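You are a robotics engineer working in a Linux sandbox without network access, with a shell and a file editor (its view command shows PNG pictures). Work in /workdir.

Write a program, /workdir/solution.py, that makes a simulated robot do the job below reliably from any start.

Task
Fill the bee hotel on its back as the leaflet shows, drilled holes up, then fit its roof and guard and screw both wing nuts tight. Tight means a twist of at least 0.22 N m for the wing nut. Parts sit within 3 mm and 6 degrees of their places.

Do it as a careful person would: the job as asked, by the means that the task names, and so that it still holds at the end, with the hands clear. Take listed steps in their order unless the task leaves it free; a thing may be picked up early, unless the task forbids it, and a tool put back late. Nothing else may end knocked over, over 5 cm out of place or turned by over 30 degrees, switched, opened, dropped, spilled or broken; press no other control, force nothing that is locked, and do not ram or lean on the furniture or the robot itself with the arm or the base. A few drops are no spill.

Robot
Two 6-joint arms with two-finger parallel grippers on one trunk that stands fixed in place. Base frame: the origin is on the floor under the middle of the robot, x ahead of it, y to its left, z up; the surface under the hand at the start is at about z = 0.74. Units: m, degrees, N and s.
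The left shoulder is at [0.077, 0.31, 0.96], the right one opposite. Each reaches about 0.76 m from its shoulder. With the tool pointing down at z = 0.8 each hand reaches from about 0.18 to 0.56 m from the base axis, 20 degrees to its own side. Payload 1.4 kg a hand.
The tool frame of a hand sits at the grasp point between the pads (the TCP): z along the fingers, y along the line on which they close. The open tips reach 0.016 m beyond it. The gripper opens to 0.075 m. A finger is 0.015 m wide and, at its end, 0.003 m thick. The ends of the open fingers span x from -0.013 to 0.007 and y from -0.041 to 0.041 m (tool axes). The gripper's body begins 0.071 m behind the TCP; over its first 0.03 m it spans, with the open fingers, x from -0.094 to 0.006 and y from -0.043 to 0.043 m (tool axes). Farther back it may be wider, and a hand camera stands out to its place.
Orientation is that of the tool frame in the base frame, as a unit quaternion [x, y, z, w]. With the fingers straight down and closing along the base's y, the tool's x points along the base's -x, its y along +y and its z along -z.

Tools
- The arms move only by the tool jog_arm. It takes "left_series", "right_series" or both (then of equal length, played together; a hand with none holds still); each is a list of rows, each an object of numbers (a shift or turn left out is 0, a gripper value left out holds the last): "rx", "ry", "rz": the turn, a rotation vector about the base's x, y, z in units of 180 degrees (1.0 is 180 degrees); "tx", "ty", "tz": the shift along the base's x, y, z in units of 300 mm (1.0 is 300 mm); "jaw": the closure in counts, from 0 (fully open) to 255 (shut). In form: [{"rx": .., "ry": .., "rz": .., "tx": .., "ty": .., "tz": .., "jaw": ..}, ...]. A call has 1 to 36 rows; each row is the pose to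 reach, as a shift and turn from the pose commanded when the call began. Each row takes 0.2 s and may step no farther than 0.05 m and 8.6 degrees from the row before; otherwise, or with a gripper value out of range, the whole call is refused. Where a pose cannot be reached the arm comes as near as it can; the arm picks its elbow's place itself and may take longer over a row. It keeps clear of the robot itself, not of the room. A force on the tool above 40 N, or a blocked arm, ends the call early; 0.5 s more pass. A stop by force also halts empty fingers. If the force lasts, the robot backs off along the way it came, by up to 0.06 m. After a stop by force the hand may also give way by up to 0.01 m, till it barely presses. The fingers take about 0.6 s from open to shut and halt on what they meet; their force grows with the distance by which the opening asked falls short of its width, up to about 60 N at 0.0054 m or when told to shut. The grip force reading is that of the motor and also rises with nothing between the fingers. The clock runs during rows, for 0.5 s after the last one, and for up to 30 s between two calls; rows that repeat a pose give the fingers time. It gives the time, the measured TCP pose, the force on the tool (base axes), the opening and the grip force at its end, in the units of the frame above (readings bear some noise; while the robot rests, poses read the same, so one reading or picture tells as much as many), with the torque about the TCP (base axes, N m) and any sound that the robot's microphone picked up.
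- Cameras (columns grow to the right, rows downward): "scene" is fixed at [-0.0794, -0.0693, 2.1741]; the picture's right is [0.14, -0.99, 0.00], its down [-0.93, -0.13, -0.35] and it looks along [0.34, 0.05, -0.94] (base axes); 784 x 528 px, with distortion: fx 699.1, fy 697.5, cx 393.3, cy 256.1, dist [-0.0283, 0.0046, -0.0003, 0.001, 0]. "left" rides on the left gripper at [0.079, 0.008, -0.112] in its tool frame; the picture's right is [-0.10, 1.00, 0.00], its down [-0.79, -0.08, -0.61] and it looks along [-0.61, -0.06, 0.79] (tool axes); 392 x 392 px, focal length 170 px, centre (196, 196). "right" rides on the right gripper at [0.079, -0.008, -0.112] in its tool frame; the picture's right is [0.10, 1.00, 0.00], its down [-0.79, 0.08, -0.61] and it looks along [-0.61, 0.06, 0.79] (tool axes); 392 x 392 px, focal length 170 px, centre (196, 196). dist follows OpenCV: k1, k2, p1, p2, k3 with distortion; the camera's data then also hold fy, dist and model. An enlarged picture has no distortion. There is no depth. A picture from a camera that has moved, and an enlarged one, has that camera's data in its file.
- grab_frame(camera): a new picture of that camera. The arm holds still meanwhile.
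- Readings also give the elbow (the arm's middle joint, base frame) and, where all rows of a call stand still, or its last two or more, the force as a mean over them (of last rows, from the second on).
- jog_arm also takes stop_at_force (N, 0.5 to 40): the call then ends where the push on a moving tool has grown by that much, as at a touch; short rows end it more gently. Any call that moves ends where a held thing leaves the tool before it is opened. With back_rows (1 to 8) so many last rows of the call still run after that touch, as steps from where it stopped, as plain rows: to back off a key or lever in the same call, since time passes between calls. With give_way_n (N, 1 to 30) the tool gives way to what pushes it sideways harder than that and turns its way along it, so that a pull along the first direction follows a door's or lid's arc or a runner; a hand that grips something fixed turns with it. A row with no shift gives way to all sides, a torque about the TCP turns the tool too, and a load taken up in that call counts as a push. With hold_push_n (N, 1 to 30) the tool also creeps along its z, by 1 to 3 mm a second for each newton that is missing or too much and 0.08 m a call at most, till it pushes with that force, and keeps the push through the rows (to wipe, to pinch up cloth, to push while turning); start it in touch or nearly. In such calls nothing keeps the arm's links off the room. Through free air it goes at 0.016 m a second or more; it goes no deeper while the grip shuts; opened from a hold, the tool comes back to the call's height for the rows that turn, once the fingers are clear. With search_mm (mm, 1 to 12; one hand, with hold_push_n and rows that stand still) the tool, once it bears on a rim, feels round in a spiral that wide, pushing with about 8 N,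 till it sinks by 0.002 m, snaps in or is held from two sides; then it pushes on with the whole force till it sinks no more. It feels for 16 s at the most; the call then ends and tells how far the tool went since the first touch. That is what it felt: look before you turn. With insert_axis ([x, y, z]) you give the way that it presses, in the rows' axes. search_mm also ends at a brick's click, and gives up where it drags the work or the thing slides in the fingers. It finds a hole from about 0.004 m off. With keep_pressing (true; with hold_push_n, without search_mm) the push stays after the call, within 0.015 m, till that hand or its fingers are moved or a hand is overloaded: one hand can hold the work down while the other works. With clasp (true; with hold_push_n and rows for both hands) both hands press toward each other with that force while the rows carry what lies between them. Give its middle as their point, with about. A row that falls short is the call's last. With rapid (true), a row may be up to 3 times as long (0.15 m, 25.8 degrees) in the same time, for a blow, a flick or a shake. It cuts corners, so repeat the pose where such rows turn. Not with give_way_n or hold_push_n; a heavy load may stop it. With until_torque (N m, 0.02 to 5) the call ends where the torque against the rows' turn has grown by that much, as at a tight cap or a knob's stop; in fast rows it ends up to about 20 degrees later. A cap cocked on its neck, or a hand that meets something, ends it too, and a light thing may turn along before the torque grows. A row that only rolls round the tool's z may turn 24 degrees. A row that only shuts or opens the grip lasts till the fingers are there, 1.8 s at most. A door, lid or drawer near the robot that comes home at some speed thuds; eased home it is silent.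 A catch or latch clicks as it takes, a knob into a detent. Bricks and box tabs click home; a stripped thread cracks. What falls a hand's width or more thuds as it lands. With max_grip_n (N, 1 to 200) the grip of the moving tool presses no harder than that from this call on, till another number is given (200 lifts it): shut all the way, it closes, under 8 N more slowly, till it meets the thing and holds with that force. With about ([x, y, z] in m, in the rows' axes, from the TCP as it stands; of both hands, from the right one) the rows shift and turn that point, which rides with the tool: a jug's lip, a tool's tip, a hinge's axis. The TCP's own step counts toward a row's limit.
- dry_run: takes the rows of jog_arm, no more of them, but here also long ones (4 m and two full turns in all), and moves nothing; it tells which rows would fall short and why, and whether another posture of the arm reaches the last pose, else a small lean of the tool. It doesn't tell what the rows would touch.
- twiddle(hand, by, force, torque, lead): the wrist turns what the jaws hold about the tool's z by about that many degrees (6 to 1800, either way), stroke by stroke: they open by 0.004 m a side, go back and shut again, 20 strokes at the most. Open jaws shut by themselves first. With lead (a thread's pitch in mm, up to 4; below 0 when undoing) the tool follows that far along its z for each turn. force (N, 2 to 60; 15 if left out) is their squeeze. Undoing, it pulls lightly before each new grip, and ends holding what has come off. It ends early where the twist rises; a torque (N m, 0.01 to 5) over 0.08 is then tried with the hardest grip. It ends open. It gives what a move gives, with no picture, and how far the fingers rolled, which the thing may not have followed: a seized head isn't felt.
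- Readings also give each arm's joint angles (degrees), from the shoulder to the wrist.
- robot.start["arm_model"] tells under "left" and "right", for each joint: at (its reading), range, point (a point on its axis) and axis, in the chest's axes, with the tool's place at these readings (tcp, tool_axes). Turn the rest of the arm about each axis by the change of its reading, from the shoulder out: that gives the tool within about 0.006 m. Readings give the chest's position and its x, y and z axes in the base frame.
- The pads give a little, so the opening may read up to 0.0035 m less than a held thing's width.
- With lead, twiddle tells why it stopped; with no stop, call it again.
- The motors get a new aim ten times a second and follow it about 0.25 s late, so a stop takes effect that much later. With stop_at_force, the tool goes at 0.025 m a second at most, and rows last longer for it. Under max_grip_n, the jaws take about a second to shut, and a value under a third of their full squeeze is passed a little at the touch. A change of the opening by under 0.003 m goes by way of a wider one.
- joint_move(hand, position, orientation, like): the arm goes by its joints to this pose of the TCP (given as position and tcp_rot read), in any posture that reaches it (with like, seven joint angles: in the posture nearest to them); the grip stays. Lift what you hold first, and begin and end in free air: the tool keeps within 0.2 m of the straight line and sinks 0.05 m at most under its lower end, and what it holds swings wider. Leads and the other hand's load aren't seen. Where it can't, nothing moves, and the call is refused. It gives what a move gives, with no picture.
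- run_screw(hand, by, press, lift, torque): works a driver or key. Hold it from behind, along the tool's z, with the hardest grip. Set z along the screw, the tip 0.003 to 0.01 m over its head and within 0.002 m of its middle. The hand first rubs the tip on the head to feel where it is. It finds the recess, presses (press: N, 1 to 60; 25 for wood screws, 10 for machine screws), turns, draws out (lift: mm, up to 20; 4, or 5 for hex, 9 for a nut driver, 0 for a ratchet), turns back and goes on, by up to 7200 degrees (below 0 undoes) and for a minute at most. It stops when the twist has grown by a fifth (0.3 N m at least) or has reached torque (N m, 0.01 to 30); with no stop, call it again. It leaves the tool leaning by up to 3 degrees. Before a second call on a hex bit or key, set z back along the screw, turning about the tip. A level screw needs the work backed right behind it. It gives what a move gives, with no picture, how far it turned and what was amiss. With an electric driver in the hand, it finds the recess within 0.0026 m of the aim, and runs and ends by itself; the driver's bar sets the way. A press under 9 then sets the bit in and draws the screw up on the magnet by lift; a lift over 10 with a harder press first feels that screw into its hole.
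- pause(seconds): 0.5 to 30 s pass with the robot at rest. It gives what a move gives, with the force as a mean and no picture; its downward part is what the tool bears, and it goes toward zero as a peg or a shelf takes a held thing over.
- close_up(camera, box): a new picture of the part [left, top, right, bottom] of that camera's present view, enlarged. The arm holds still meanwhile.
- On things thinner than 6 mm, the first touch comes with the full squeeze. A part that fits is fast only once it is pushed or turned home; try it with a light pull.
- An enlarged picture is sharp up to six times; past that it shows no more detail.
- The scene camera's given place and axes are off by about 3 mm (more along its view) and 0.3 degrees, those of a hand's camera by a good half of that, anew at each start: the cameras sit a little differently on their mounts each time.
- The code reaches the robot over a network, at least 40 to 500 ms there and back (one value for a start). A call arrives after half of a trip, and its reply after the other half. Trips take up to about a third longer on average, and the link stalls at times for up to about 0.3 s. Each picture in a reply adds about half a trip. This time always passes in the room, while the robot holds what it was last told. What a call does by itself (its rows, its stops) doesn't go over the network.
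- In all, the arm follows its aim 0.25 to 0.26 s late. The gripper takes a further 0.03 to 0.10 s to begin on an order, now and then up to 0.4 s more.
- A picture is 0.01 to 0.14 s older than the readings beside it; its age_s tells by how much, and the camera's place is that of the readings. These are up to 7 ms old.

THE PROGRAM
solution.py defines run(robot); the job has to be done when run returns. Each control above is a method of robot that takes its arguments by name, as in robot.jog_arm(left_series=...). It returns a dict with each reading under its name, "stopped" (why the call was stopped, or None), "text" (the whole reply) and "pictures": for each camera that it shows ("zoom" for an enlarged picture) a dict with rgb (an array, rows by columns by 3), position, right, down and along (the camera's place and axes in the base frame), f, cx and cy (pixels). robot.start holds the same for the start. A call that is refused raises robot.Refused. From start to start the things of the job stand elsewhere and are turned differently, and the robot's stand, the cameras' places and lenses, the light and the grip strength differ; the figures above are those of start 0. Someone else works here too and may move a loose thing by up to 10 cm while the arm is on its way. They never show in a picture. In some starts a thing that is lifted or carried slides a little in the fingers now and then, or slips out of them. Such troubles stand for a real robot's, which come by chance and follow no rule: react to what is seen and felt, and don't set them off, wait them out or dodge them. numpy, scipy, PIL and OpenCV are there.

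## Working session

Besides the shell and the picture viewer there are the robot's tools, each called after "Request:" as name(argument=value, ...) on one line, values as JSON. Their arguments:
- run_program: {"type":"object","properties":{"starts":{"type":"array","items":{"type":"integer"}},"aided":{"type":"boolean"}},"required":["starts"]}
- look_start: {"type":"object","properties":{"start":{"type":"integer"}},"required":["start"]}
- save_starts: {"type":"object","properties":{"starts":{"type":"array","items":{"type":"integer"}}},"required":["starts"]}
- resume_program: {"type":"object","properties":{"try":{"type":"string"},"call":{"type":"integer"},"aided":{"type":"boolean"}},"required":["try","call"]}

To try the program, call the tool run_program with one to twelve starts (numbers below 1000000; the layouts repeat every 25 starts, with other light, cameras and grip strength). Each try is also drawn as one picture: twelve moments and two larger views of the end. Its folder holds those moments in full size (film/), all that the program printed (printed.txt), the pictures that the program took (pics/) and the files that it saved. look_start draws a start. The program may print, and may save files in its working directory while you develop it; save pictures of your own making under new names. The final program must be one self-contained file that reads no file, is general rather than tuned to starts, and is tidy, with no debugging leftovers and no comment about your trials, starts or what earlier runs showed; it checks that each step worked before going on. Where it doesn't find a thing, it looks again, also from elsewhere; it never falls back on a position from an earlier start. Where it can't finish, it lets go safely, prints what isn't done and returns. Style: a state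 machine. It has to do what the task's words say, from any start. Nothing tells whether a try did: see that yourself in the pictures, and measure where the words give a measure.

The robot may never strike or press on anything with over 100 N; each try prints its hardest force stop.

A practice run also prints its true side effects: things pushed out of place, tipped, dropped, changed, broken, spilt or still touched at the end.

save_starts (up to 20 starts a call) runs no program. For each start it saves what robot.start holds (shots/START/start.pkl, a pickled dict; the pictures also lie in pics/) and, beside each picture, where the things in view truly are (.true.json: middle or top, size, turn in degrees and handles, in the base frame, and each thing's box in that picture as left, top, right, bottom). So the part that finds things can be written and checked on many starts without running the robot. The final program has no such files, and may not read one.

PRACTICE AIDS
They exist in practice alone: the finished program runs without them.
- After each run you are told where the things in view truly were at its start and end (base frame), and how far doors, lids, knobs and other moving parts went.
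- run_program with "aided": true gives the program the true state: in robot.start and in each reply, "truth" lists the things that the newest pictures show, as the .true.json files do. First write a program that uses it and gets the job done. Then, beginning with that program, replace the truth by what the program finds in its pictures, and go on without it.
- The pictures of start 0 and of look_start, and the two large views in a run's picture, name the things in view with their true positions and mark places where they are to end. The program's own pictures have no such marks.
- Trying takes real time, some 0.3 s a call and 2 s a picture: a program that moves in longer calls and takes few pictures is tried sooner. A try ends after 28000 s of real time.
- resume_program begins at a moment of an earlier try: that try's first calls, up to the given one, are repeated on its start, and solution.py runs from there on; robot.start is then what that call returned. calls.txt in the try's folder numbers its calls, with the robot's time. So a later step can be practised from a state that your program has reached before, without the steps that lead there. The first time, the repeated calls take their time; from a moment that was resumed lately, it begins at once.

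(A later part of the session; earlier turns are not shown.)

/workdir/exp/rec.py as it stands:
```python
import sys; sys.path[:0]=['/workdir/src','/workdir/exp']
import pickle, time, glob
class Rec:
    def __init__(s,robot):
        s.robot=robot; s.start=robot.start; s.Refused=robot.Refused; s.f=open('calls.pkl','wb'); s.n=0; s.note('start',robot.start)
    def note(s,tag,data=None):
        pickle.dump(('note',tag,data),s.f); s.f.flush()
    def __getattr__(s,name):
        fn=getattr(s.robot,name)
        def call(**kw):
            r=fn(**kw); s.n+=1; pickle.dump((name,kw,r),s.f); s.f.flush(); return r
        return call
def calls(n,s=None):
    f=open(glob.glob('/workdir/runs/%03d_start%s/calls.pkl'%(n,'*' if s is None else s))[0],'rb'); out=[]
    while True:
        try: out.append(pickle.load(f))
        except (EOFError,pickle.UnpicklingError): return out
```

```bash
cd /workdir; cat src/handle.py src/job.py
```

```text
from scout import *

SHAKE_ROOM, STEP, PAST, PRESS = 0.012, 0.022, 0.004, 0.007
SEARCH_RADII, SEARCH_BEARING = (0.005, 0.0075, 0.006), 1.3
LIGHT_GRIP = 5
NUT_GRIP, NUT_GAP, PITCH = 0.019, 0.046, 0.001
SEAT_TWIST, FINAL_TWIST, TIGHT = 0.15, 0.7, 0.42


class Handler:
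    """The moves by which things are picked up, fitted, set down and screwed."""

    def __init__(self, crew, scout):
        self.crew, self.world, self.scout = crew, crew.world, scout

    def hover(self, arm, T, thing, gap):
        """A pose above the grip at T from which the open fingers can slide onto the thing."""
        spheres = arm.spheres(gap)
        lift = thing.corners[:, 2].max() + SHAKE_ROOM - lowest(T, spheres[spheres[:, 2] > 0])
        ways = [(share, (1 - share) * way_out(T) - share * T[:3, 2]) for share in (0, 0.4, 0.8)]
        options = [(share + 60 * abs(more), shifted(T, way / way[2] * (lift + more)))
                   for share, way in ways for more in (0, 0.01, 0.02, -0.008)]
        poses = np.array([hand for _, hand in options])
        costs = self.world.crowding(poses, spheres, self.world.without(), thing)[0] + [cost for cost, _ in options]
        costs[joint_margin(arm.joints(poses)) < 1.5] = np.inf
        if not np.isfinite(costs).any():
            raise Setback(f"the {thing.kind.name} can't be approached")
        return poses[np.argmin(costs)]

    def approach(self, transfer):
        """Bring the open fingers around the thing; False if it is no longer there."""
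        arm, thing = transfer.arm, transfer.thing
        for _ in range(3):
            planned = transfer.T
            above = self.hover(arm, planned, thing, transfer.gap)
            if norm(difference(above, arm.T)) > 0.05 or arm is not self.crew.active or abs(arm.gap - transfer.gap) > 0.002:
                self.crew.go(arm, arm.joints(above), gap=transfer.gap)
            arm.settle(above, 0.003)
            if not self.scout.glance(arm, thing):
                return False
            if norm((transfer.T - planned)[:3, 3]) < 0.004:
                break
        arm.glide(transfer.T @ inv(planned) @ above, transfer.T, 0.045)
        return True

    def grasp(self, transfer):
        """Shut the fingers and lift the thing clear of its pegs. A skewed pinch is light until the thing is free to turn."""
        arm, thing, grip = transfer.arm, transfer.thing, transfer.grip
        skewed = not np.allclose(transfer.hand, grip.T)
        arm.shut(LIGHT_GRIP + 6 * thing.kind.weight if skewed else thing.kind.squeeze)
        if not -0.0045 < arm.gap - grip.width < (0.016 if skewed else 0.003):
            raise Setback(f"the fingers missed the {thing.kind.name}")
        miss = difference(inv(arm.T) @ thing.T @ transfer.frame, inv(transfer.hand))
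        spin = turn(Y, math.degrees(miss[4]))
        point = apply(inv(arm.T) @ thing.T @ transfer.frame, transfer.hand[:3, 3]) * (1, 0, 1)
        self.world.take(thing)
        arm.take(Load(thing, pose(spin, point) @ inv(grip.T), grip.width))
        arm.glide(arm.T, shifted(arm.T, 0.028 * Z), 0.03 if skewed else 0.05, rest=False)
        if skewed:
            arm.shut(thing.kind.squeeze)

    def let_go(self, arm, gap, lift, seat=None):
        """Hand the weight over, open without springing aside, and draw the fingers off."""
        thing, arm.load.weight = arm.load.thing, 0.0
        arm.push(0)
        thing.seat = seat
        self.world.put(thing, arm.held()[0].T if seat is None else self.world.one(CASE).T @ seat)
        arm.open(gap)
        arm.glide(arm.T, shifted(arm.T, lift * way_out(arm.T)), 0.05, rest=False)

    def lower(self, arm, place, line, top, goal):
        """Lower the load along a line of tool poses, feeling for the way in where it catches; False if it stays stuck."""
        def height():
            return goal + (arm.T - line(goal))[2, 3]

        level, searches, stuck = top, 0, top
        while level > goal:
            mark = max([goal - PAST, level - STEP] + [catch - PRESS for catch in place.catches if catch - PRESS < level - 0.001])
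            arm.glide(line(min(level, height())), line(mark), 0.025, rest=False)
            caught = [catch for catch in place.catches if mark < catch and abs(height() - catch) < 0.003]
            searches *= height() > stuck - 0.0045
            if not caught and height() < max(mark + PRESS, goal + 0.003):
                level = mark
            elif searches and height() < min(goal + 0.012, place.catches[-1] - 0.005):
                break
            elif searches < len(SEARCH_RADII):
                level = stuck = height()
                arm.wiggle(line(level), SEARCH_RADII[searches], SEARCH_BEARING)
                searches += 1
            else:
                arm.push(0)
                arm.glide(arm.T, line(top), 0.03, rest=False)
                return False
        return True

    def insert(self, arm, release):
        """Steer the load over its place by sight and lower it; False if it or the case has moved and a new plan is due."""
        place, load, case = release.place, arm.load, self.world.one(CASE)
        top = place.entry + LOOK_HEIGHT
        goal = apply(inv(case.T) @ release.T, load.thing.shape.middle)[2] - apply(place.T, load.thing.shape.middle)[2]
        seat = shifted(inv(case.T) @ release.T, -goal * Z)

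        def line(height):
            return case.T @ shifted(seat, height * Z) @ inv(load.T)

        planned = line(top)
        high = max(height for height in top + vec(0, 0.01, 0.02) if height == top or joint_margin(arm.joints(line(height))) > 2)
        self.crew.go(arm, arm.joints(line(high)), STILL)
        foot = load.thing.shape.corners[load.thing.shape.corners[:, 2] < 0.005]
        for attempt in range(3):
            if not self.scout.see_hotel(arm):
                self.scout.search_hotel(arm)
                return False
            if not attempt or self.scout.see_load(arm):
                self.scout.see_load(arm, self.scout.side_views(arm))
            change = difference(line(top), planned)
            if norm(change[:3]) > 0.015 or norm(change[3:]) > 0.07:
                return False
            error = np.linalg.norm((apply(arm.T @ load.T, foot) - apply(case.T @ seat, foot))[:, :2], axis=1).max()
            if attempt and error < 0.8 * place.play or attempt == 2:
                break
            arm.settle(line(top), 0.01, 1)
        if not self.lower(arm, place, line, top, goal):
            load.misfits += 1
            raise Setback(f"the {place.kind.name} did not go in")
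        self.let_go(arm, release.gap, min(0.045, top - goal + 0.02), seat)
        return True

    def set_down(self, arm, release):
        """Set the load down on the table; False if it has moved in the fingers and a new plan is due."""
        load, planned = arm.load, release.T @ inv(arm.load.T)
        self.crew.go(arm, arm.joints(shifted(planned, (HOVER - 0.005) * Z)))
        arm.settle(shifted(planned, (HOVER - 0.01) * Z), 0.004)
        self.scout.see_load(arm)
        goal = release.T @ inv(load.T)
        if norm(difference(goal, planned)[3:]) > 0.12 or joint_margin(arm.joints(goal)) < 1:
            return False
        arm.glide(shifted(goal, (HOVER - 0.01) * Z), shifted(goal, -PAST * Z), 0.025)
        self.let_go(arm, release.gap, HOVER - 0.005)
        self.world.move(load.thing, shifted(release.T, (load.thing.T - release.T)[:3, 3] * (1, 1, 0)))
        return True

    def tighten(self, arm):
        """Press the hotel down and twist with the wrist; True once the nut holds against it, False if it turns on."""
        clockwise = MIRROR[arm.side]
        arm.shut(60)
        arm.push(8)
        for count in range(25):
            arm.push(15, FINAL_TWIST)
            twist = clockwise * (arm.aim - arm.sag - arm.q)[5] * STIFFNESS[5]
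            if twist > TIGHT or clockwise * arm.q[5] > 100 or count > 5 and twist < SEAT_TWIST:
                break
        arm.push(8)
        arm.push(0)
        return twist > TIGHT

    def screw(self, nut):
        """Run a nut down its stud by half turns, then tighten it; False if it isn't on the stud."""
        arm = min(self.crew.arms, key=lambda arm: norm((nut.middle - ARM_BASE[arm.side])[:2]))

        def hand(roll, height):
            return pose(tool_axes(heading(nut.middle - ARM_BASE[arm.side]), 0, -roll), nut.T[:3, 3] + (NUT_GRIP + height) * Z)

        def rolled(start, end, height, step):
            return arm.led([hand(roll, height) for roll in np.linspace(start, end, math.ceil(abs(end - start) / step) + 1)])

        self.crew.go(arm, arm.joints(hand(0, 0.036)), STILL, NUT_GAP)
        if not self.scout.see_hotel(arm):
            self.scout.search_hotel(arm)
            raise Setback("the case has been moved")
        seen = self.scout.see_part(arm, nut, (0.001, 0.005), range(0, 180, 15))
        if seen.quality < 0.42:
            return False
        height = float(np.clip((seen.T - nut.T)[2, 3], 0, 0.006))
        roll = wrap(heading(nut.middle - ARM_BASE[arm.side]) - heading(seen.T[:, 0]) + 12, 180) - 12
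        arm.settle(hand(roll, 0.036), 0.002)
        self.scout.see_hotel(arm)
        arm.glide(hand(roll, 0.036), hand(roll, height), 0.04)
        for _ in range(22):
            arm.shut(NUT.squeeze)
            if abs(arm.gap - 0.0135) > 0.003:
                raise Setback("the fingers missed the wing nut")
            end = 90
            if not arm.play(rolled(roll, end, height - 0.003, 7.5), until_torque=SEAT_TWIST):
                if self.tighten(arm):
                    arm.open(0.03)
                    arm.glide(arm.T, shifted(arm.T, 0.035 * Z), 0.05, rest=False)
                    return True
                end = wrap(heading(nut.middle - ARM_BASE[arm.side]) - heading(-arm.T[:, 0]))
            height, roll = max(height - PITCH * (end - roll) / 360, 0), end - 180 if end > 75 else end
            arm.open(NUT_GAP)
            if roll != end:
                arm.play(rolled(end, roll, height + 0.001, 20), rapid=True)
                arm.play([arm.aim] * 2)
        raise Setback("the wing nut does not get tight")
from handle import *
import enum

MOST_SETBACKS, MOST_SURVEYS, MOST_MOVES = 12, 4, 16


class State(enum.Enum):
    START = enum.auto()
    CALIBRATE = enum.auto()
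    SURVEY = enum.auto()
    CHOOSE = enum.auto()
    INSPECT = enum.auto()
    PICK = enum.auto()
    CARRY = enum.auto()
    VERIFY = enum.auto()
    SCREW = enum.auto()
    SEARCH = enum.auto()
    RECOVER = enum.auto()
    FINISH = enum.auto()
    END = enum.auto()


class Job:
    """The state machine. Each state is a method of its name that does one step and gives the next state."""

    def __init__(self, robot):
        self.robot, self.world = robot, World()
        self.crew = Crew(robot, self.world)
        self.scout = Scout(self.crew)
        self.handler = Handler(self.crew, self.scout)
        self.planner = Planner(self.world, self.crew.arms)
        self.places, self.tries = list(PLACES), collections.Counter()
        self.state, self.resume = State.START, None
        self.thing = self.transfer = self.release = self.sites = self.lost = None

    def run(self):
        while self.state is not State.END:
            try:
                self.state = getattr(self, self.state.name.lower())()
            except (Setback, self.robot.Refused) as trouble:
                self.state = self.setback(trouble)

    def spent(self, what, most):
        """Count one more try of this sort for the part that is due; True once there were too many."""
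        self.tries[what] += 1
        return self.tries[what] > most

    def setback(self, trouble):
        print(f"{self.state.name.lower()}: {trouble}")
        if self.state is State.FINISH:
            return State.END
        if self.state is not State.RECOVER:
            self.resume = self.state
        arm = self.crew.active
        if isinstance(trouble, Slip):
            self.lose(arm.held()[0])
            arm.load = None
        elif self.state is State.PICK:
            self.planner.shun(self.transfer.T)
        elif self.state is State.CARRY and self.release is not None:
            self.planner.shun(self.release.T @ inv(arm.load.T) if arm.load else arm.T)
        return State.FINISH if self.spent("setbacks", MOST_SETBACKS) else State.RECOVER

    def lose(self, body):
        """The thing in work is not where it was taken to be; `body` is where it was last."""
        self.lost = Body(body.shape, shifted(body.T, (TABLE + 0.02 - body.middle[2]) * Z))
        if self.thing.kind is CASE:
            self.world.put(self.thing, levelled(body.T, TABLE))
        else:
            self.world.forget(self.thing)
        return State.SEARCH

    def wanted(self):
        return collections.Counter(place.kind for place in self.places)

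    def advance(self):
        self.places.pop(0)
        self.tries.clear()
        return State.CHOOSE if self.places else State.FINISH

    def start(self):
        for arm in self.crew.arms:
            try:
                arm.jump(arm.station(*PARK))
            except self.robot.Refused:
                self.crew.go(arm, arm.station(*PARK))
        return State.CALIBRATE

    def calibrate(self):
        self.scout.calibrate()
        return State.SURVEY

    def survey(self):
        if self.spent("surveys", MOST_SURVEYS):
            return State.FINISH
        self.scout.survey(self.wanted())
        return State.CHOOSE

    def search(self):
        if self.thing.kind is CASE:
            self.scout.search_hotel(self.crew.nearest(self.lost.middle))
        else:
            self.scout.search(self.lost, self.wanted())
        self.lost = None
        return State.SURVEY if self.world.missing(self.wanted())[self.thing.kind] else State.CHOOSE

    def plan(self, things):
        """The next transfer toward the part that is due: of the case, of that part, or of something in the way."""
        case, self.sites = self.world.one(CASE), self.planner.better_sites()
        transfer = self.sites and self.planner.best([case], sites=self.sites)
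        self.world.reserve(transfer.release.T if transfer else case.T)
        if transfer is None:
            self.sites = None
            transfer = self.planner.best(things or self.world.loose(self.places[0].kind), self.places[0])
        for _ in range(3):
            if transfer is not None and transfer.blockers:
                transfer = self.planner.best(transfer.blockers[:1])
        return transfer if transfer is not None and not transfer.blockers else None

    def choose(self):
        if self.spent("moves", MOST_MOVES):
            return State.FINISH
        large = [kind for kind in (ROOF, GUARD) if self.world.missing(self.wanted())[kind]]
        self.transfer = None if large else self.plan(None)
        if self.transfer is None:
            return State.SURVEY
        self.thing = self.transfer.thing
        return State.INSPECT

    def inspect(self):
        if self.thing.kind is CASE:
            self.scout.search_hotel(self.transfer.arm)
        elif not self.scout.inspect(self.transfer.arm, self.thing):
            return self.lose(self.thing)
        self.transfer = self.plan([self.thing] if self.thing.kind is self.places[0].kind else None)
        return State.PICK if self.transfer is not None and self.transfer.thing is self.thing else State.CHOOSE

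    def pick(self):
        if not self.handler.approach(self.transfer):
            self.planner.shun(self.transfer.T)
            return State.CHOOSE
        self.handler.grasp(self.transfer)
        return State.CARRY

    def carry(self):
        arm, self.release = self.crew.active, None
        if self.spent("carries", 2 * MOST_MOVES):
            return State.FINISH
        due = self.thing.kind is self.places[0].kind and self.sites is None
        options = self.planner.options(arm, self.thing, self.places[0] if due else None, self.sites)
        release = self.planner.release(arm, self.thing, inv(arm.load.T), arm.load.width, options)
        if release.T is None:
            raise Setback(f"there is no place for the {self.thing.kind.name}")
        self.release = release
        if release.place is None:
            return State.CHOOSE if self.handler.set_down(arm, release) else State.CARRY
        return State.VERIFY if self.handler.insert(arm, release) else State.CARRY

    def verify(self):
        arm, part = self.crew.active, self.thing
        if part.kind is NUT:
            return State.SCREW
        seen = self.scout.check_seat(arm, part)
        if seen is None:
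            return self.lose(part)
        if seen.middle[2] - part.middle[2] > SEATED:
            part.T, part.seat = seen.T, None
            raise Setback(f"the {part.kind.name} is not right down")
        return self.advance()

    def screw(self):
        return self.advance() if self.handler.screw(self.thing) else self.lose(self.thing)

    def recover(self):
        """Free the hand and draw it up, then take up the work again."""
        arm = self.crew.active
        if arm is not None:
            if arm.load is None:
                arm.open(min(arm.gap + RELEASE_GAP, FULL_GAP))
            else:
                arm.shut(arm.load.thing.kind.squeeze)
            up = rise(arm, arm.q, arm.outline(), UNSEEN_TOP + 0.02)
            arm.play(arm.timed([arm.command(q) for q in up], 0.25))
            if arm.load is not None:
                return State.CARRY
        if self.lost is not None:
            return State.SEARCH
        return self.resume if self.resume in (State.START, State.CALIBRATE, State.SURVEY, State.SCREW) else State.CHOOSE

    def finish(self):
        """Report what is left to do, put down what is still in the hand, and clear the table of the arms."""
        left = ", ".join(f"{count} x {kind.name}" for kind, count in self.wanted().items())
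        print(f"Not done: {left}." if left else "The bee hotel is filled, and its roof, guard and nuts are on.")
        arm = self.crew.active
        if arm is not None and arm.load is not None:
            thing = arm.load.thing
            options = self.planner.options(arm, thing, None, self.sites)
            release = self.planner.release(arm, thing, inv(arm.load.T), arm.load.width, options)
            if release.T is None or not self.handler.set_down(arm, release):
                arm.glide(arm.T, shifted(arm.T, (TABLE - arm.held()[0].corners[:, 2].min()) * Z), 0.03)
                self.handler.let_go(arm, min(arm.gap + RELEASE_GAP, FULL_GAP), HOVER)
        elif arm is not None:
            arm.open(min(arm.gap + RELEASE_GAP, FULL_GAP))
        self.crew.park()
        return State.END


def run(robot):
    Job(robot).run()
```

```bash
cd /workdir; cat src/planner.py; cat exp/devrun.py
```

```text
from world import *

HOVER, LOOK_HEIGHT = 0.04, 0.011
SPARE_GAPS, RELEASE_GAP = (0.022, 0.011), 0.009
REGRIP_COST, MISFIT_COST = 9.0, 2.0
SMALL = 0.035
COMPARTMENTS = [(a * 0.055, b * 0.045, 0) for a in (-1, 1) for b in (-1, 1)]


class Goals:
    """Poses at which a thing may be let go, with what each costs and the things that lie in its way."""

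    def __init__(self, poses, costs, place=None, blockers=None):
        self.poses, self.costs, self.place = np.array(poses).reshape(-1, 4, 4), np.array(costs, float), place
        self.blockers = blockers or [[]] * len(self.costs)


class Transfer:
    """One pick and one release. `frame` is the thing's own frame turned by a symmetry, `hand` the tool's pose in it."""

    def __init__(self, arm, thing, grip, frame, hand, gap, release):
        self.arm, self.thing, self.grip, self.frame, self.hand, self.gap = arm, thing, grip, frame, hand, gap
        self.release, self.cost, self.blockers = release, release.cost, list(release.blockers)

    @property
    def T(self):
        return self.thing.T @ self.frame @ self.hand


class Release:
    """Where a held thing is to be let go: in its place, or on the table when that is None."""

    def __init__(self, cost=np.inf, T=None, place=None, gap=None, blockers=()):
        self.cost, self.T, self.place, self.gap, self.blockers = cost, T, place, gap, blockers


def way_out(hands):
    """The direction in which open fingers leave a thing: upward, along their pads."""
    closing = hands[..., :3, 1]
    up = Z - closing * closing[..., 2:]
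    return up / np.linalg.norm(up, axis=-1, keepdims=True).clip(1e-6)


def lean_of(hands):
    return np.degrees(np.arccos(np.clip(-hands[..., 2, 2], -1, 1)))


def strain(arm, hands, lift, easy_lean, most_lean):
    """What each tool pose costs the arm, which also has to reach it lifted; infinite where it can't."""
    cost, lean = np.full(hands.shape[:-2], np.inf), lean_of(hands)
    keep = lean < most_lean
    q = arm.joints(hands[keep])
    margin = np.minimum(joint_margin(q), joint_margin(arm.joints(shifted(hands[keep], lift * Z))))
    cost[keep] = np.where(margin > 2.5, excess(-margin, -14, 7) + (q[:, 5] / 150) ** 2 + (lean[keep] / easy_lean) ** 2, np.inf)
    return cost


def cheapest(costs, count):
    order = np.argsort(costs, axis=None)[:count]
    return order[np.isfinite(costs.ravel()[order])]


class Planner:
    """Chooses the arm, the grip and the goal for the next move of a thing."""

    def __init__(self, world, arms):
        self.world, self.arms, self.failures, self.settled = world, arms, [], None

    def shun(self, hand):
        """Make poses like this one, at which a step has failed, dearer."""
        self.failures.append(hand)

    def shunned(self, hands):
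        cost = np.zeros(hands.shape[:-2])
        for failed in self.failures:
            near = np.linalg.norm(hands[..., :3, 3] - failed[:3, 3], axis=-1) < 0.025
            cost += 2.0 * near * ((hands[..., :3, :3] * failed[:3, :3]).sum((-1, -2)) > 2.85)
        return cost

    def insertions(self, thing, place):
        seat = self.world.one(CASE).T @ place.T
        others = [other for other in self.world.without(thing, *self.world.hotel()) if other.kind is not TRUNK]
        cost, blockers = self.world.crowding(shifted(seat, 0.003 * Z)[None], thing.shape.spheres, others, roomy=0.004)
        poses = [shifted(seat, height * Z) @ same for height in place.releases for same in place.turns]
        heights = np.array(place.releases)
        costs = np.repeat(cost + 60 * heights + excess(heights, place.catches[-1] - 0.0035, 0.002), len(place.turns))
        return Goals(poses, costs, place, blockers * len(poses))

    def rests(self, arm, thing):
        """Ways to set a thing down: upright, or if need be lying with its top toward the arm."""
        kind, poses, costs = thing.kind, [], []
        tilts = (0, -12, 12, -22, 22) if kind is NUT else (0,)
        standing = [(turn(X, tilt), range(0, 360, 15), REGRIP_COST + abs(tilt) / 15) for tilt in tilts]
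        lying = [(R @ same, None, 2.5 * REGRIP_COST) for R, _, _ in kind.postures[1:] for same in (UPRIGHT, turn(Z, 180))]
        for postures in (standing, lying):
            radius = max((np.linalg.norm(((kind.shape.corners - kind.shape.middle) @ R.T)[:, :2], axis=1).max()
                          for R, _, _ in postures), default=0)
            for spot, spot_cost in self.world.spots(arm, thing, min(radius, SMALL), 6 if radius < SMALL else 40) if postures else ():
                for R, yaws, cost in postures:
                    facing = heading(ARM_BASE[arm.side] - spot) - heading(R[:, 2])
                    for yaw in yaws or facing + np.arange(-45, 46, 15):
                        poses.append(kind.resting(turn(Z, yaw) @ R, *spot))
                        costs.append(cost + spot_cost)
        goals = Goals(poses, costs)
        if poses and kind.shape.radius > 1.5 * SMALL:
            others = self.world.without(thing)
            room = gaps(shifted(goals.poses, 0.003 * Z), kind.shape.spheres, others + self.world.reserved)
            room[:, :len(others)] += FAR_OFF * np.array([other.kind in GROUND for other in others]) * (room[:, :len(others)] > 0)
            goals.costs += np.where(room.min(1) > 0.006, REGRIP_COST + excess(-room.min(1), -0.02, 0.008), np.inf)
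        return goals

    def pick_costs(self, arm, thing):
        """The tool poses for each grip, symmetry and skew, and what each costs before looking at the room."""
        kind = thing.kind
        hands = thing.T @ kind.symmetries[:, None] @ np.array([grip.skewed for grip in kind.grips])[:, None]
        costs = strain(arm, hands, 0.03, 35, 80) + (SKEWS / 9) ** 2 + (SKEWS != 0) + self.shunned(hands)
        return hands, costs + np.array([grip.cost for grip in kind.grips])[:, None, None]

    def roof_costs(self, poses):
        """For each pose of the case, the strain of bringing the roof there; it is too large to be set down on the way."""
        best = np.full(len(poses), 30.0 * len(self.world.loose(ROOF)))
        for roof in self.world.loose(ROOF):
            for arm in self.arms:
                picks = self.pick_costs(arm, roof)[1].min((1, 2))
                usable = cheapest(picks, 60)
                hands = poses[:, None] @ ROOF_PLACE.T @ np.array([grip.T for grip in ROOF.grips])[usable]
                costs = picks[usable] + strain(arm, hands, ROOF_PLACE.entry + LOOK_HEIGHT + 0.015, 15, 30)
                best = np.minimum(best, costs.min(1, initial=np.inf))
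        return best

    def site_costs(self, poses):
        """How well the case would stand at each pose for the rest of the job, and what lies in its way there."""
        def farthest(side, points):
            return np.linalg.norm(carried(poses, points)[..., :2] - ARM_BASE[side][:2], axis=-1).max(-1)

        world = self.world
        cost = excess(farthest("left", COMPARTMENTS), 0.46, 0.04) + excess(farthest("right", COMPARTMENTS), 0.48, 0.06)
        cost += excess(farthest("right", [(0, 0.125, 0)]), 0.47, 0.04)
        for stud in (vec(STUD_X, 0, 0), vec(-STUD_X, 0, 0)):
            cost += excess(np.minimum(*(farthest(side, [stud]) for side in ARM_BASE)), 0.43, 0.015)
        feet = CASE.shape.spheres[CASE.shape.spheres[:, 2] < 0.02] + (0, 0, 0.001, 0)
        eaves = placed(ROOF_PLACE.T, ROOF.shape.spheres[ROOF.shape.spheres[:, 2] < 0.02])
        for spheres, inset, scale in ((feet, 0.025, 0.012), (eaves, 0.005, 0.02)):
            front = carried(inv(world.one(BENCH).T) @ poses, spheres[:, :3])[..., 0].min(-1)
            cost += excess(TABLE_FRONT - front, -inset, scale)
        others = world.without(*world.hotel())
        large = [other for other in others if other.kind in (*GROUND, LEAFLET, ROOF, GUARD)]
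        small = [other for other in others if other not in large and other.kind not in FIXED]
        blockers = [[] for _ in poses]
        for part in np.array_split(cheapest(cost, 900), 9):
            if len(part):
                room = gaps(poses[part], np.vstack([feet, eaves]), large).min(1)
                cost[part] += np.where(room > 0.004, excess(-room, -0.02, 0.009), np.inf)
                room = gaps(poses[part], feet, small, 0.05)
                cost[part] += np.where(room < 0.015, 6.0, excess(-room, -0.05, 0.025)).sum(1)
                for k, row in zip(part, room < 0.015):
                    blockers[k] = [small[j] for j in np.flatnonzero(row)] or None
                cost[part] += self.roof_costs(poses[part])
        cost[[row == [] for row in blockers]] = np.inf
        return cost, [row or [] for row in blockers]

    def sites(self):
        """The best poses for the case in the lane between the tray and the parts board."""
        case, bench = self.world.one(CASE), self.world.one(BENCH)
        places = [apply(bench.T, (x, y, 0))[:2] for x in np.arange(-0.11, 0.03, 0.015) for y in np.arange(-0.345, -0.23, 0.015)]
        turns = np.array([turn(Z, heading(bench.T[:, 0]) + yaw) for yaw in range(0, 360, 30)])
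        poses = np.array([pose(R, (*place, TABLE)) for R in turns for place in places])
        cost, blockers = self.site_costs(poses)
        best = cheapest(cost + (1 - poses[:, :3, 0] @ case.T[:3, 0]), 60)
        return Goals(poses[best], cost[best], None, [blockers[k] for k in best])

    def better_sites(self):
        """The sites to which the case should be moved; None if it may stay, which holds until it is found elsewhere."""
        case = self.world.one(CASE)
        if self.settled is None or norm(difference(case.T, self.settled) * np.repeat([1, 0.1], 3)) > 0.02:
            sites, bother = self.sites(), 4 if self.world.hotel() == [case] else 15
            if sites.costs.min(initial=np.inf) + bother < self.site_costs(case.T[None])[0][0]:
                return sites
            self.settled = case.T
        return None

    def goal_strain(self, arm, goals, hand):
        """The cost of each goal for a thing held with the tool at `hand` in its frame, before looking at the room."""
        hands = goals.poses @ hand
        costs = goals.costs + self.shunned(hands)
        if arm.load is not None:
            costs += (3 - (hands[:, :3, :3] * arm.T[:3, :3]).sum((1, 2))) / 8
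            costs += 0 if goals.place is None else MISFIT_COST * arm.load.misfits
        if goals.place is None:
            return costs + strain(arm, hands, HOVER, 35, 70)
        return costs + strain(arm, hands, goals.place.entry + LOOK_HEIGHT, 15, 33)

    def release(self, arm, thing, hand, width, options):
        """The best of the goals for a thing held with the tool at `hand` in its frame."""
        best = Release()
        others = self.world.without(*self.world.hotel()) if thing.kind is CASE else self.world.without(thing)
        for goals in options:
            costs = self.goal_strain(arm, goals, hand)
            chosen = cheapest(costs, 100)
            if len(chosen) and costs[chosen[0]] < best.cost:
                gap = min(width + (RELEASE_GAP if goals.place else SPARE_GAPS[0]), FULL_GAP)
                crowding, blockers = self.world.crowding(goals.poses[chosen] @ hand, arm.spheres(gap), others,
                                                         roomy=0.005 if goals.place else ROOMY)
                if arm.load is not None:
                    crowding[[bool(goals.blockers[k] + row) for k, row in zip(chosen, blockers)]] = np.inf
                k = np.argmin(costs[chosen] + crowding)
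                if costs[chosen[k]] + crowding[k] < best.cost:
                    best = Release(costs[chosen[k]] + crowding[k], goals.poses[chosen[k]], goals.place, gap,
                                   goals.blockers[chosen[k]] + blockers[k])
        return best

    def transfer(self, arm, thing, options, limit):
        """The cheapest pick and release by this arm, if there is one under the limit."""
        kind, best = thing.kind, None
        hands, picks = self.pick_costs(arm, thing)
        bounds = picks.min((1, 2))
        for k in np.flatnonzero(bounds < limit):
            bounds[k] += min(self.goal_strain(arm, goals, kind.grips[k].T).min(initial=np.inf) for goals in options)
        for k in np.argsort(bounds):
            if bounds[k] >= limit:
                break
            grip, chosen = kind.grips[k], cheapest(picks[k], 60)
            release = self.release(arm, thing, grip.T, grip.width, options)
            for gap in sorted({min(grip.width + spare, FULL_GAP) for spare in SPARE_GAPS}, reverse=True):
                if release.cost + picks[k].min() >= limit:
                    break
                crowding, blockers = self.world.crowding(hands[k].reshape(-1, 4, 4)[chosen], arm.spheres(gap), self.world.without(), thing)
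                costs = picks[k].ravel()[chosen] + crowding + release.cost
                j = np.argmin(costs)
                if costs[j] < limit:
                    same, skew = divmod(chosen[j], len(SKEWS))
                    best = Transfer(arm, thing, grip, kind.symmetries[same], grip.skewed[skew], gap, release)
                    best.cost = limit = costs[j]
                    best.blockers += blockers[j]
        return best

    def options(self, arm, thing, place, sites):
        """The goals for a thing: its place, if that is due, and spots on the table; for the case, its sites."""
        if thing.kind is CASE:
            return [sites]
        return ([self.insertions(thing, place)] if place else []) + [self.rests(arm, thing)]

    def best(self, things, place=None, sites=None):
        """The cheapest transfer of any of the things, by either arm."""
        best = None
        pairs = [(norm((thing.middle - ARM_BASE[arm.side])[:2]), thing, arm) for thing in things for arm in self.arms]
        pairs = sorted((entry for entry in pairs if entry[0] < 0.79), key=lambda entry: abs(entry[0] - 0.35))
        for direct in (True, False) if place else (False,):
            for _, thing, arm in pairs:
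                limit = best.cost if best else 200.0
                if direct or limit > REGRIP_COST + 2:
                    options = [self.insertions(thing, place)] if direct else self.options(arm, thing, None, sites)
                    best = self.transfer(arm, thing, options, limit) or best
        return best
# development wrapper: logs, overlays, state pickles, resume
import os; os.environ['OMP_NUM_THREADS']='1'; os.environ['OPENBLAS_NUM_THREADS']='1'
import sys; sys.path[:0]=['/workdir/src','/workdir/exp']
import pickle,time,glob,fcntl,traceback,functools
import job as J, scout as S, handle as H, kinds as K, arm as A, find as F, planner as P, fit as FT
from job import *
from rec import Rec,calls
cv2.setNumThreads(1); np.set_printoptions(precision=1,suppress=True,linewidth=200)
KINDS={k.name:k for k in vars(K).values() if isinstance(k,Kind)}
OBJ={('kind',n):k for n,k in KINDS.items()}; OBJ.update({('shape',n):k.shape for n,k in KINDS.items()}); OBJ.update({('place',i):p for i,p in enumerate(PLACES)})
IDS={id(o):k for k,o in OBJ.items()}
class Pk(pickle.Pickler):
    def persistent_id(s,o): return ('robot',0) if o is G.robot else IDS.get(id(o))
class Up(pickle.Unpickler):
    def persistent_load(s,k): return G.robot if k[0]=='robot' else OBJ[tuple(k)]
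class G: robot=None; log=None; job=None; view=None; base=0; pics=True; fits=[]
def mm(d): return np.round(d*np.repeat([1000,57.3],3),1)
def log(*a): print(*a,file=G.log,flush=True)
def clock(): return max(a.reply['clock'] for a in G.job.crew.arms)
def ncall(): return G.base+G.robot.n
def draw(v,bodies,others=(),scale=1.5,col=(0,255,255)):
    im=cv2.resize(v.rgb,None,fx=scale,fy=scale,interpolation=cv2.INTER_CUBIC)
    for b in bodies:
        try: Pt,_,_=visible_edges(v,b,[o for o in others if o is not b])
        except Exception: continue
        for u in v.project(apply(b.T,Pt)): cv2.circle(im,(int((u[0]+.5)*scale*16-8),int((u[1]+.5)*scale*16-8)),12,col,-1,cv2.LINE_AA,4)
    return im
def snap(tag,v,bodies,others=()):
    if G.pics: cv2.imwrite('ov/%04d_%s.jpg'%(ncall(),tag),draw(v,bodies,others)[...,::-1],[1,88])
def where(t): return '%s (%.3f %.3f %.3f) yaw %.0f tilt %.0f'%(t.kind.name,*t.middle,heading(t.T[:,0]),angle_between(t.T[:3,2],Z))
def wrap_(cls,name):
    def deco(f):
        orig=getattr(cls,name); setattr(cls,name,lambda *a,**k:f(orig,*a,**k))
    return deco
@wrap_(Arm,'view')
def _(o,s,d): G.view=o(s,d); return G.view
def _fit(*a,**k): f=FT.fit_edges(*a,**k); G.fits.append(f); G.fits=G.fits[-40:]; return f
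S.fit_edges=_fit
@wrap_(Scout,'glance')
def _(o,s,arm,t):
    T=t.T; r=o(s,arm,t); f=G.fits[-1]; log('    glance',ncall(),'q%.2f'%f.quality,mm(difference(f.T,T))); snap('glance',G.view,[f],s.world.solids(t)); return r
@wrap_(Scout,'see_hotel')
def _(o,s,arm):
    t=s.world.landmark(); T=t.T; r=o(s,arm); f=G.fits[-1]; G.hotel='hotel %d q%.2f %s'%(ncall(),f.quality,mm(difference(f.T,T)))
    if not arm.load or not r: log('    '+G.hotel)
    snap('hotel',G.view,[f],s.world.solids(t)+arm.held()); return r
@wrap_(Scout,'see_load')
def _(o,s,arm,beside=()):
    T=arm.load.gripped; r=o(s,arm,beside); b=arm.held()[0]; rel=G.job.release; e=''; ff=min(G.fits,key=lambda f:norm(difference(f.T,b.T)))
    for v in beside: snap('side',v,[b],s.world.solids()+[arm.body])
    if rel is not None and rel.place:
        c=s.world.one(CASE).T; foot=b.middle-b.T[:3,2]*np.sign(b.T[2,2])*b.shape.half[2]; want=apply(rel.place.T,b.shape.middle*(1,1,0))
        e='foot %s'%((apply(inv(c),foot)-want)*1000)
    log('   ',getattr(G,'hotel',''),'%s q%.2f'%('both' if beside else 'load',ff.quality),mm(difference(arm.load.T,T)),'SLID' if r else '',e); G.hotel=''; snap('load',G.view,[b],s.world.solids()); return r
@wrap_(Scout,'side_views')
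def _(o,s,arm):
    n=ncall(); G.fits=[]; r=o(s,arm); c=s.world.landmark()
    if G.fits: f=G.fits[-1]; log('    side q%.2f'%f.quality,mm(difference(f.T,c.T)),'across %.2f'%abs(unit(G.view.eye-arm.T[:3,3])@arm.T[:3,1]))
    else: log('    side NONE')
    return r
@wrap_(Scout,'see_part')
def _(o,s,arm,t,*a):
    f=o(s,arm,t,*a); log('    part',ncall(),'q%.2f'%f.quality,mm(difference(f.T,t.T))); snap('part',G.view,[f],s.world.solids(t)); return f
@wrap_(Finder,'again')
def _(o,s,t,*a):
    f=o(s,t,*a); log('    again',ncall(),'q%.2f'%f.quality,len(s.views),mm(np.r_[f.middle-t.middle,difference(f.T,t.T)[3:]]))
    for k,v in enumerate(s.views[:3] if len(s.views)<9 else []): snap('again%d'%k,v,[f])
    return f
@wrap_(Scout,'add')
def _(o,s,finder,w,*a):
    before=list(s.world.things); t0=time.process_time(); o(s,finder,w,*a)
    log('    found',', '.join('%s(%.3f %.3f t%.0f q%.2f)'%(t.kind.name.split()[-1],*t.middle[:2],angle_between(t.T[:3,2],Z),t.quality) for t in s.world.things if t not in before or t.kind in FIXED[2:] and len(finder.views)>9),'missing',{k.name:n for k,n in s.world.missing(w).items()},'%.0fs'%(time.process_time()-t0))
    if G.pics:
        p=finder.plan(TRAY+.03); im=np.clip((p.colour.astype(np.float32)**2-.02)*300,0,255).astype(np.uint8)
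        for t in s.world.known():
            for u in ((apply(t.T,t.shape.points)[:,:2]-p.low)/p.cell).astype(int): cv2.circle(im,(int(u[1]),int(u[0])),0,(0,255,255))
        cv2.imwrite('ov/%04d_plan.jpg'%ncall(),im[::-1,::-1,::-1])
_cal=S.calibrate
def cal(f):
    r=_cal(f)
    if len({x.arm for x in f})>1: log('    calib',r[1],*[(a.side,a.offsets,a.shift*1000) for a in G.job.crew.arms])
    return r
S.calibrate=cal
@wrap_(Job,'plan')
def _(o,s,things):
    t0=time.process_time(); t=o(s,things)
    if t is None: log('    plan NONE')
    elif s.state is State.INSPECT or t.thing is not s.thing:
        rel=t.release; log('    plan',t.arm.side[0],where(t.thing),'r%.2f lean %.0f skew %.0f gap %.0f ->'%(norm((t.thing.middle-ARM_BASE[t.arm.side])[:2]),lean_of(t.T),math.degrees(norm(difference(t.hand,t.grip.T)[3:])),t.gap*1e3),'place' if rel.place else 'spot (%.2f %.2f) yaw %.0f tilt %.0f'%(*rel.T[:2,3],heading(rel.T[:,0]),angle_between(rel.T[:3,2],Z)),'lean %.0f cost %.1f %.1fs'%(lean_of(rel.T@t.grip.T),t.cost,time.process_time()-t0))
    return t
@wrap_(Handler,'grasp')
def _(o,s,t):
    e=mm(difference(t.arm.T,t.T))
    try: o(s,t)
    finally: log('    grasp',ncall(),e,'gap %.1f of %.1f'%(t.arm.gap*1e3,t.grip.width*1e3),'sag',t.arm.sag)
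@wrap_(Handler,'lower')
def _(o,s,arm,place,line,top,goal):
    G.trace=[]; G.line=(line,goal)
    try: r=o(s,arm,place,line,top,goal)
    finally: G.line=None
    log('    lower',ncall(),'goal %.0f'%(goal*1e3),'ok' if r else 'STUCK',' '.join(G.trace)); return r
G.line=None
for nm in ('glide','wiggle'):
    def mk(nm):
        def f(o,s,*a,**k):
            o(s,*a,**k)
            if G.line:
                line,goal=G.line; c=G.job.world.one(CASE).T; b=s.load.thing.shape; pt=np.r_[b.middle[:2],b.middle[2]-b.half[2]*np.sign((s.T@s.load.T)[2,2])]
                d=c[:3,:3].T@(apply(s.T@s.load.T,pt)-apply(line(goal)@s.load.T,pt))*1000; G.trace.append('%s(%.1f %.1f %.0f)'%('w' if nm=='wiggle' else '',d[0],d[1],d[2]+goal*1000))
        return f
    wrap_(Arm,nm)(mk(nm))
@wrap_(Handler,'tighten')
def _(o,s,arm):
    q=arm.q[5]; n=ncall(); G.tw=[]; r=o(s,arm); log('    tighten',n,r,'q6 %.0f -> %.0f'%(q,arm.q[5]),' '.join(G.tw)); G.tw=None; return r
G.tw=None
@wrap_(Arm,'push')
def _(o,s,f,t=0.0):
    o(s,f,t)
    if G.tw is not None and t: G.tw.append('%.2f'%(MIRROR[s.side]*(s.aim-s.sag-s.q)[5]*STIFFNESS[5]))
@wrap_(Arm,'read')
def _(o,s,r):
    o(s,r)
    if G.log and r is not G.robot.start:
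        for l in r['text'].split('\n'):
            if any(w in l for w in ('sound','heard','stopped','out of reach')): log('      !',ncall(),l[:170])
@wrap_(Job,'setback')
def _(o,s,t): log('  SETBACK',ncall(),type(t).__name__,t); return o(s,t)
@wrap_(Finder,'sole')
def _(o,s,*a): hold_lock(s); return o(s,*a)
G.lock=None
def hold_lock(finder):
    if len(finder.views)>9 and G.lock is None: G.lock=open('/tmp/lock%d'%(os.getpid()%2),'w'); fcntl.flock(G.lock,fcntl.LOCK_EX)
class Stop(Exception): pass
def load_state(name,n):
    return Up(open('/workdir/runs/%s/st/%04d.pkl'%(name,n),'rb')).load()
def upgrade(j):
    j.crew.__dict__.setdefault('helper',None)
    if j.world.one(BENCH) and not j.world.one(COUNTER): j.world.things.append(Thing(COUNTER,levelled(j.world.one(BENCH).T,TABLE)))
def main(robot,resume=None,stop=None,edit=None):
    G.robot=Rec(robot); G.log=open('log.txt','w'); os.makedirs('ov',exist_ok=True); os.makedirs('st',exist_ok=True)
    if resume: G.job=load_state(*resume); G.base=resume[1]; upgrade(G.job)
    else: G.job=Job(G.robot)
    if edit: edit(G.job)
    last=[None]
    def enter(name):
        def f(o,s):
            if G.lock: G.lock.close(); G.lock=None
            if last[0]!=ncall(): last[0]=ncall(); Pk(open('st/%04d.pkl'%ncall(),'wb')).dump(s)
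            if name!='choose' or True: log('%s %d t%.0f cpu%.0f #%d'%(name.upper(),ncall(),clock(),time.process_time(),len(PLACES)-len(s.places)))
            if stop and stop(s) or os.path.exists('/workdir/STOP') or os.path.exists('STOP'): raise Stop
            return o(s)
        return f
    for st in State:
        if st is not State.END: wrap_(Job,st.name.lower())(enter(st.name.lower()))
    try: G.job.run()
    except Stop: print('stopped')
    except Exception: log(traceback.format_exc()); print(traceback.format_exc()[-500:])
```

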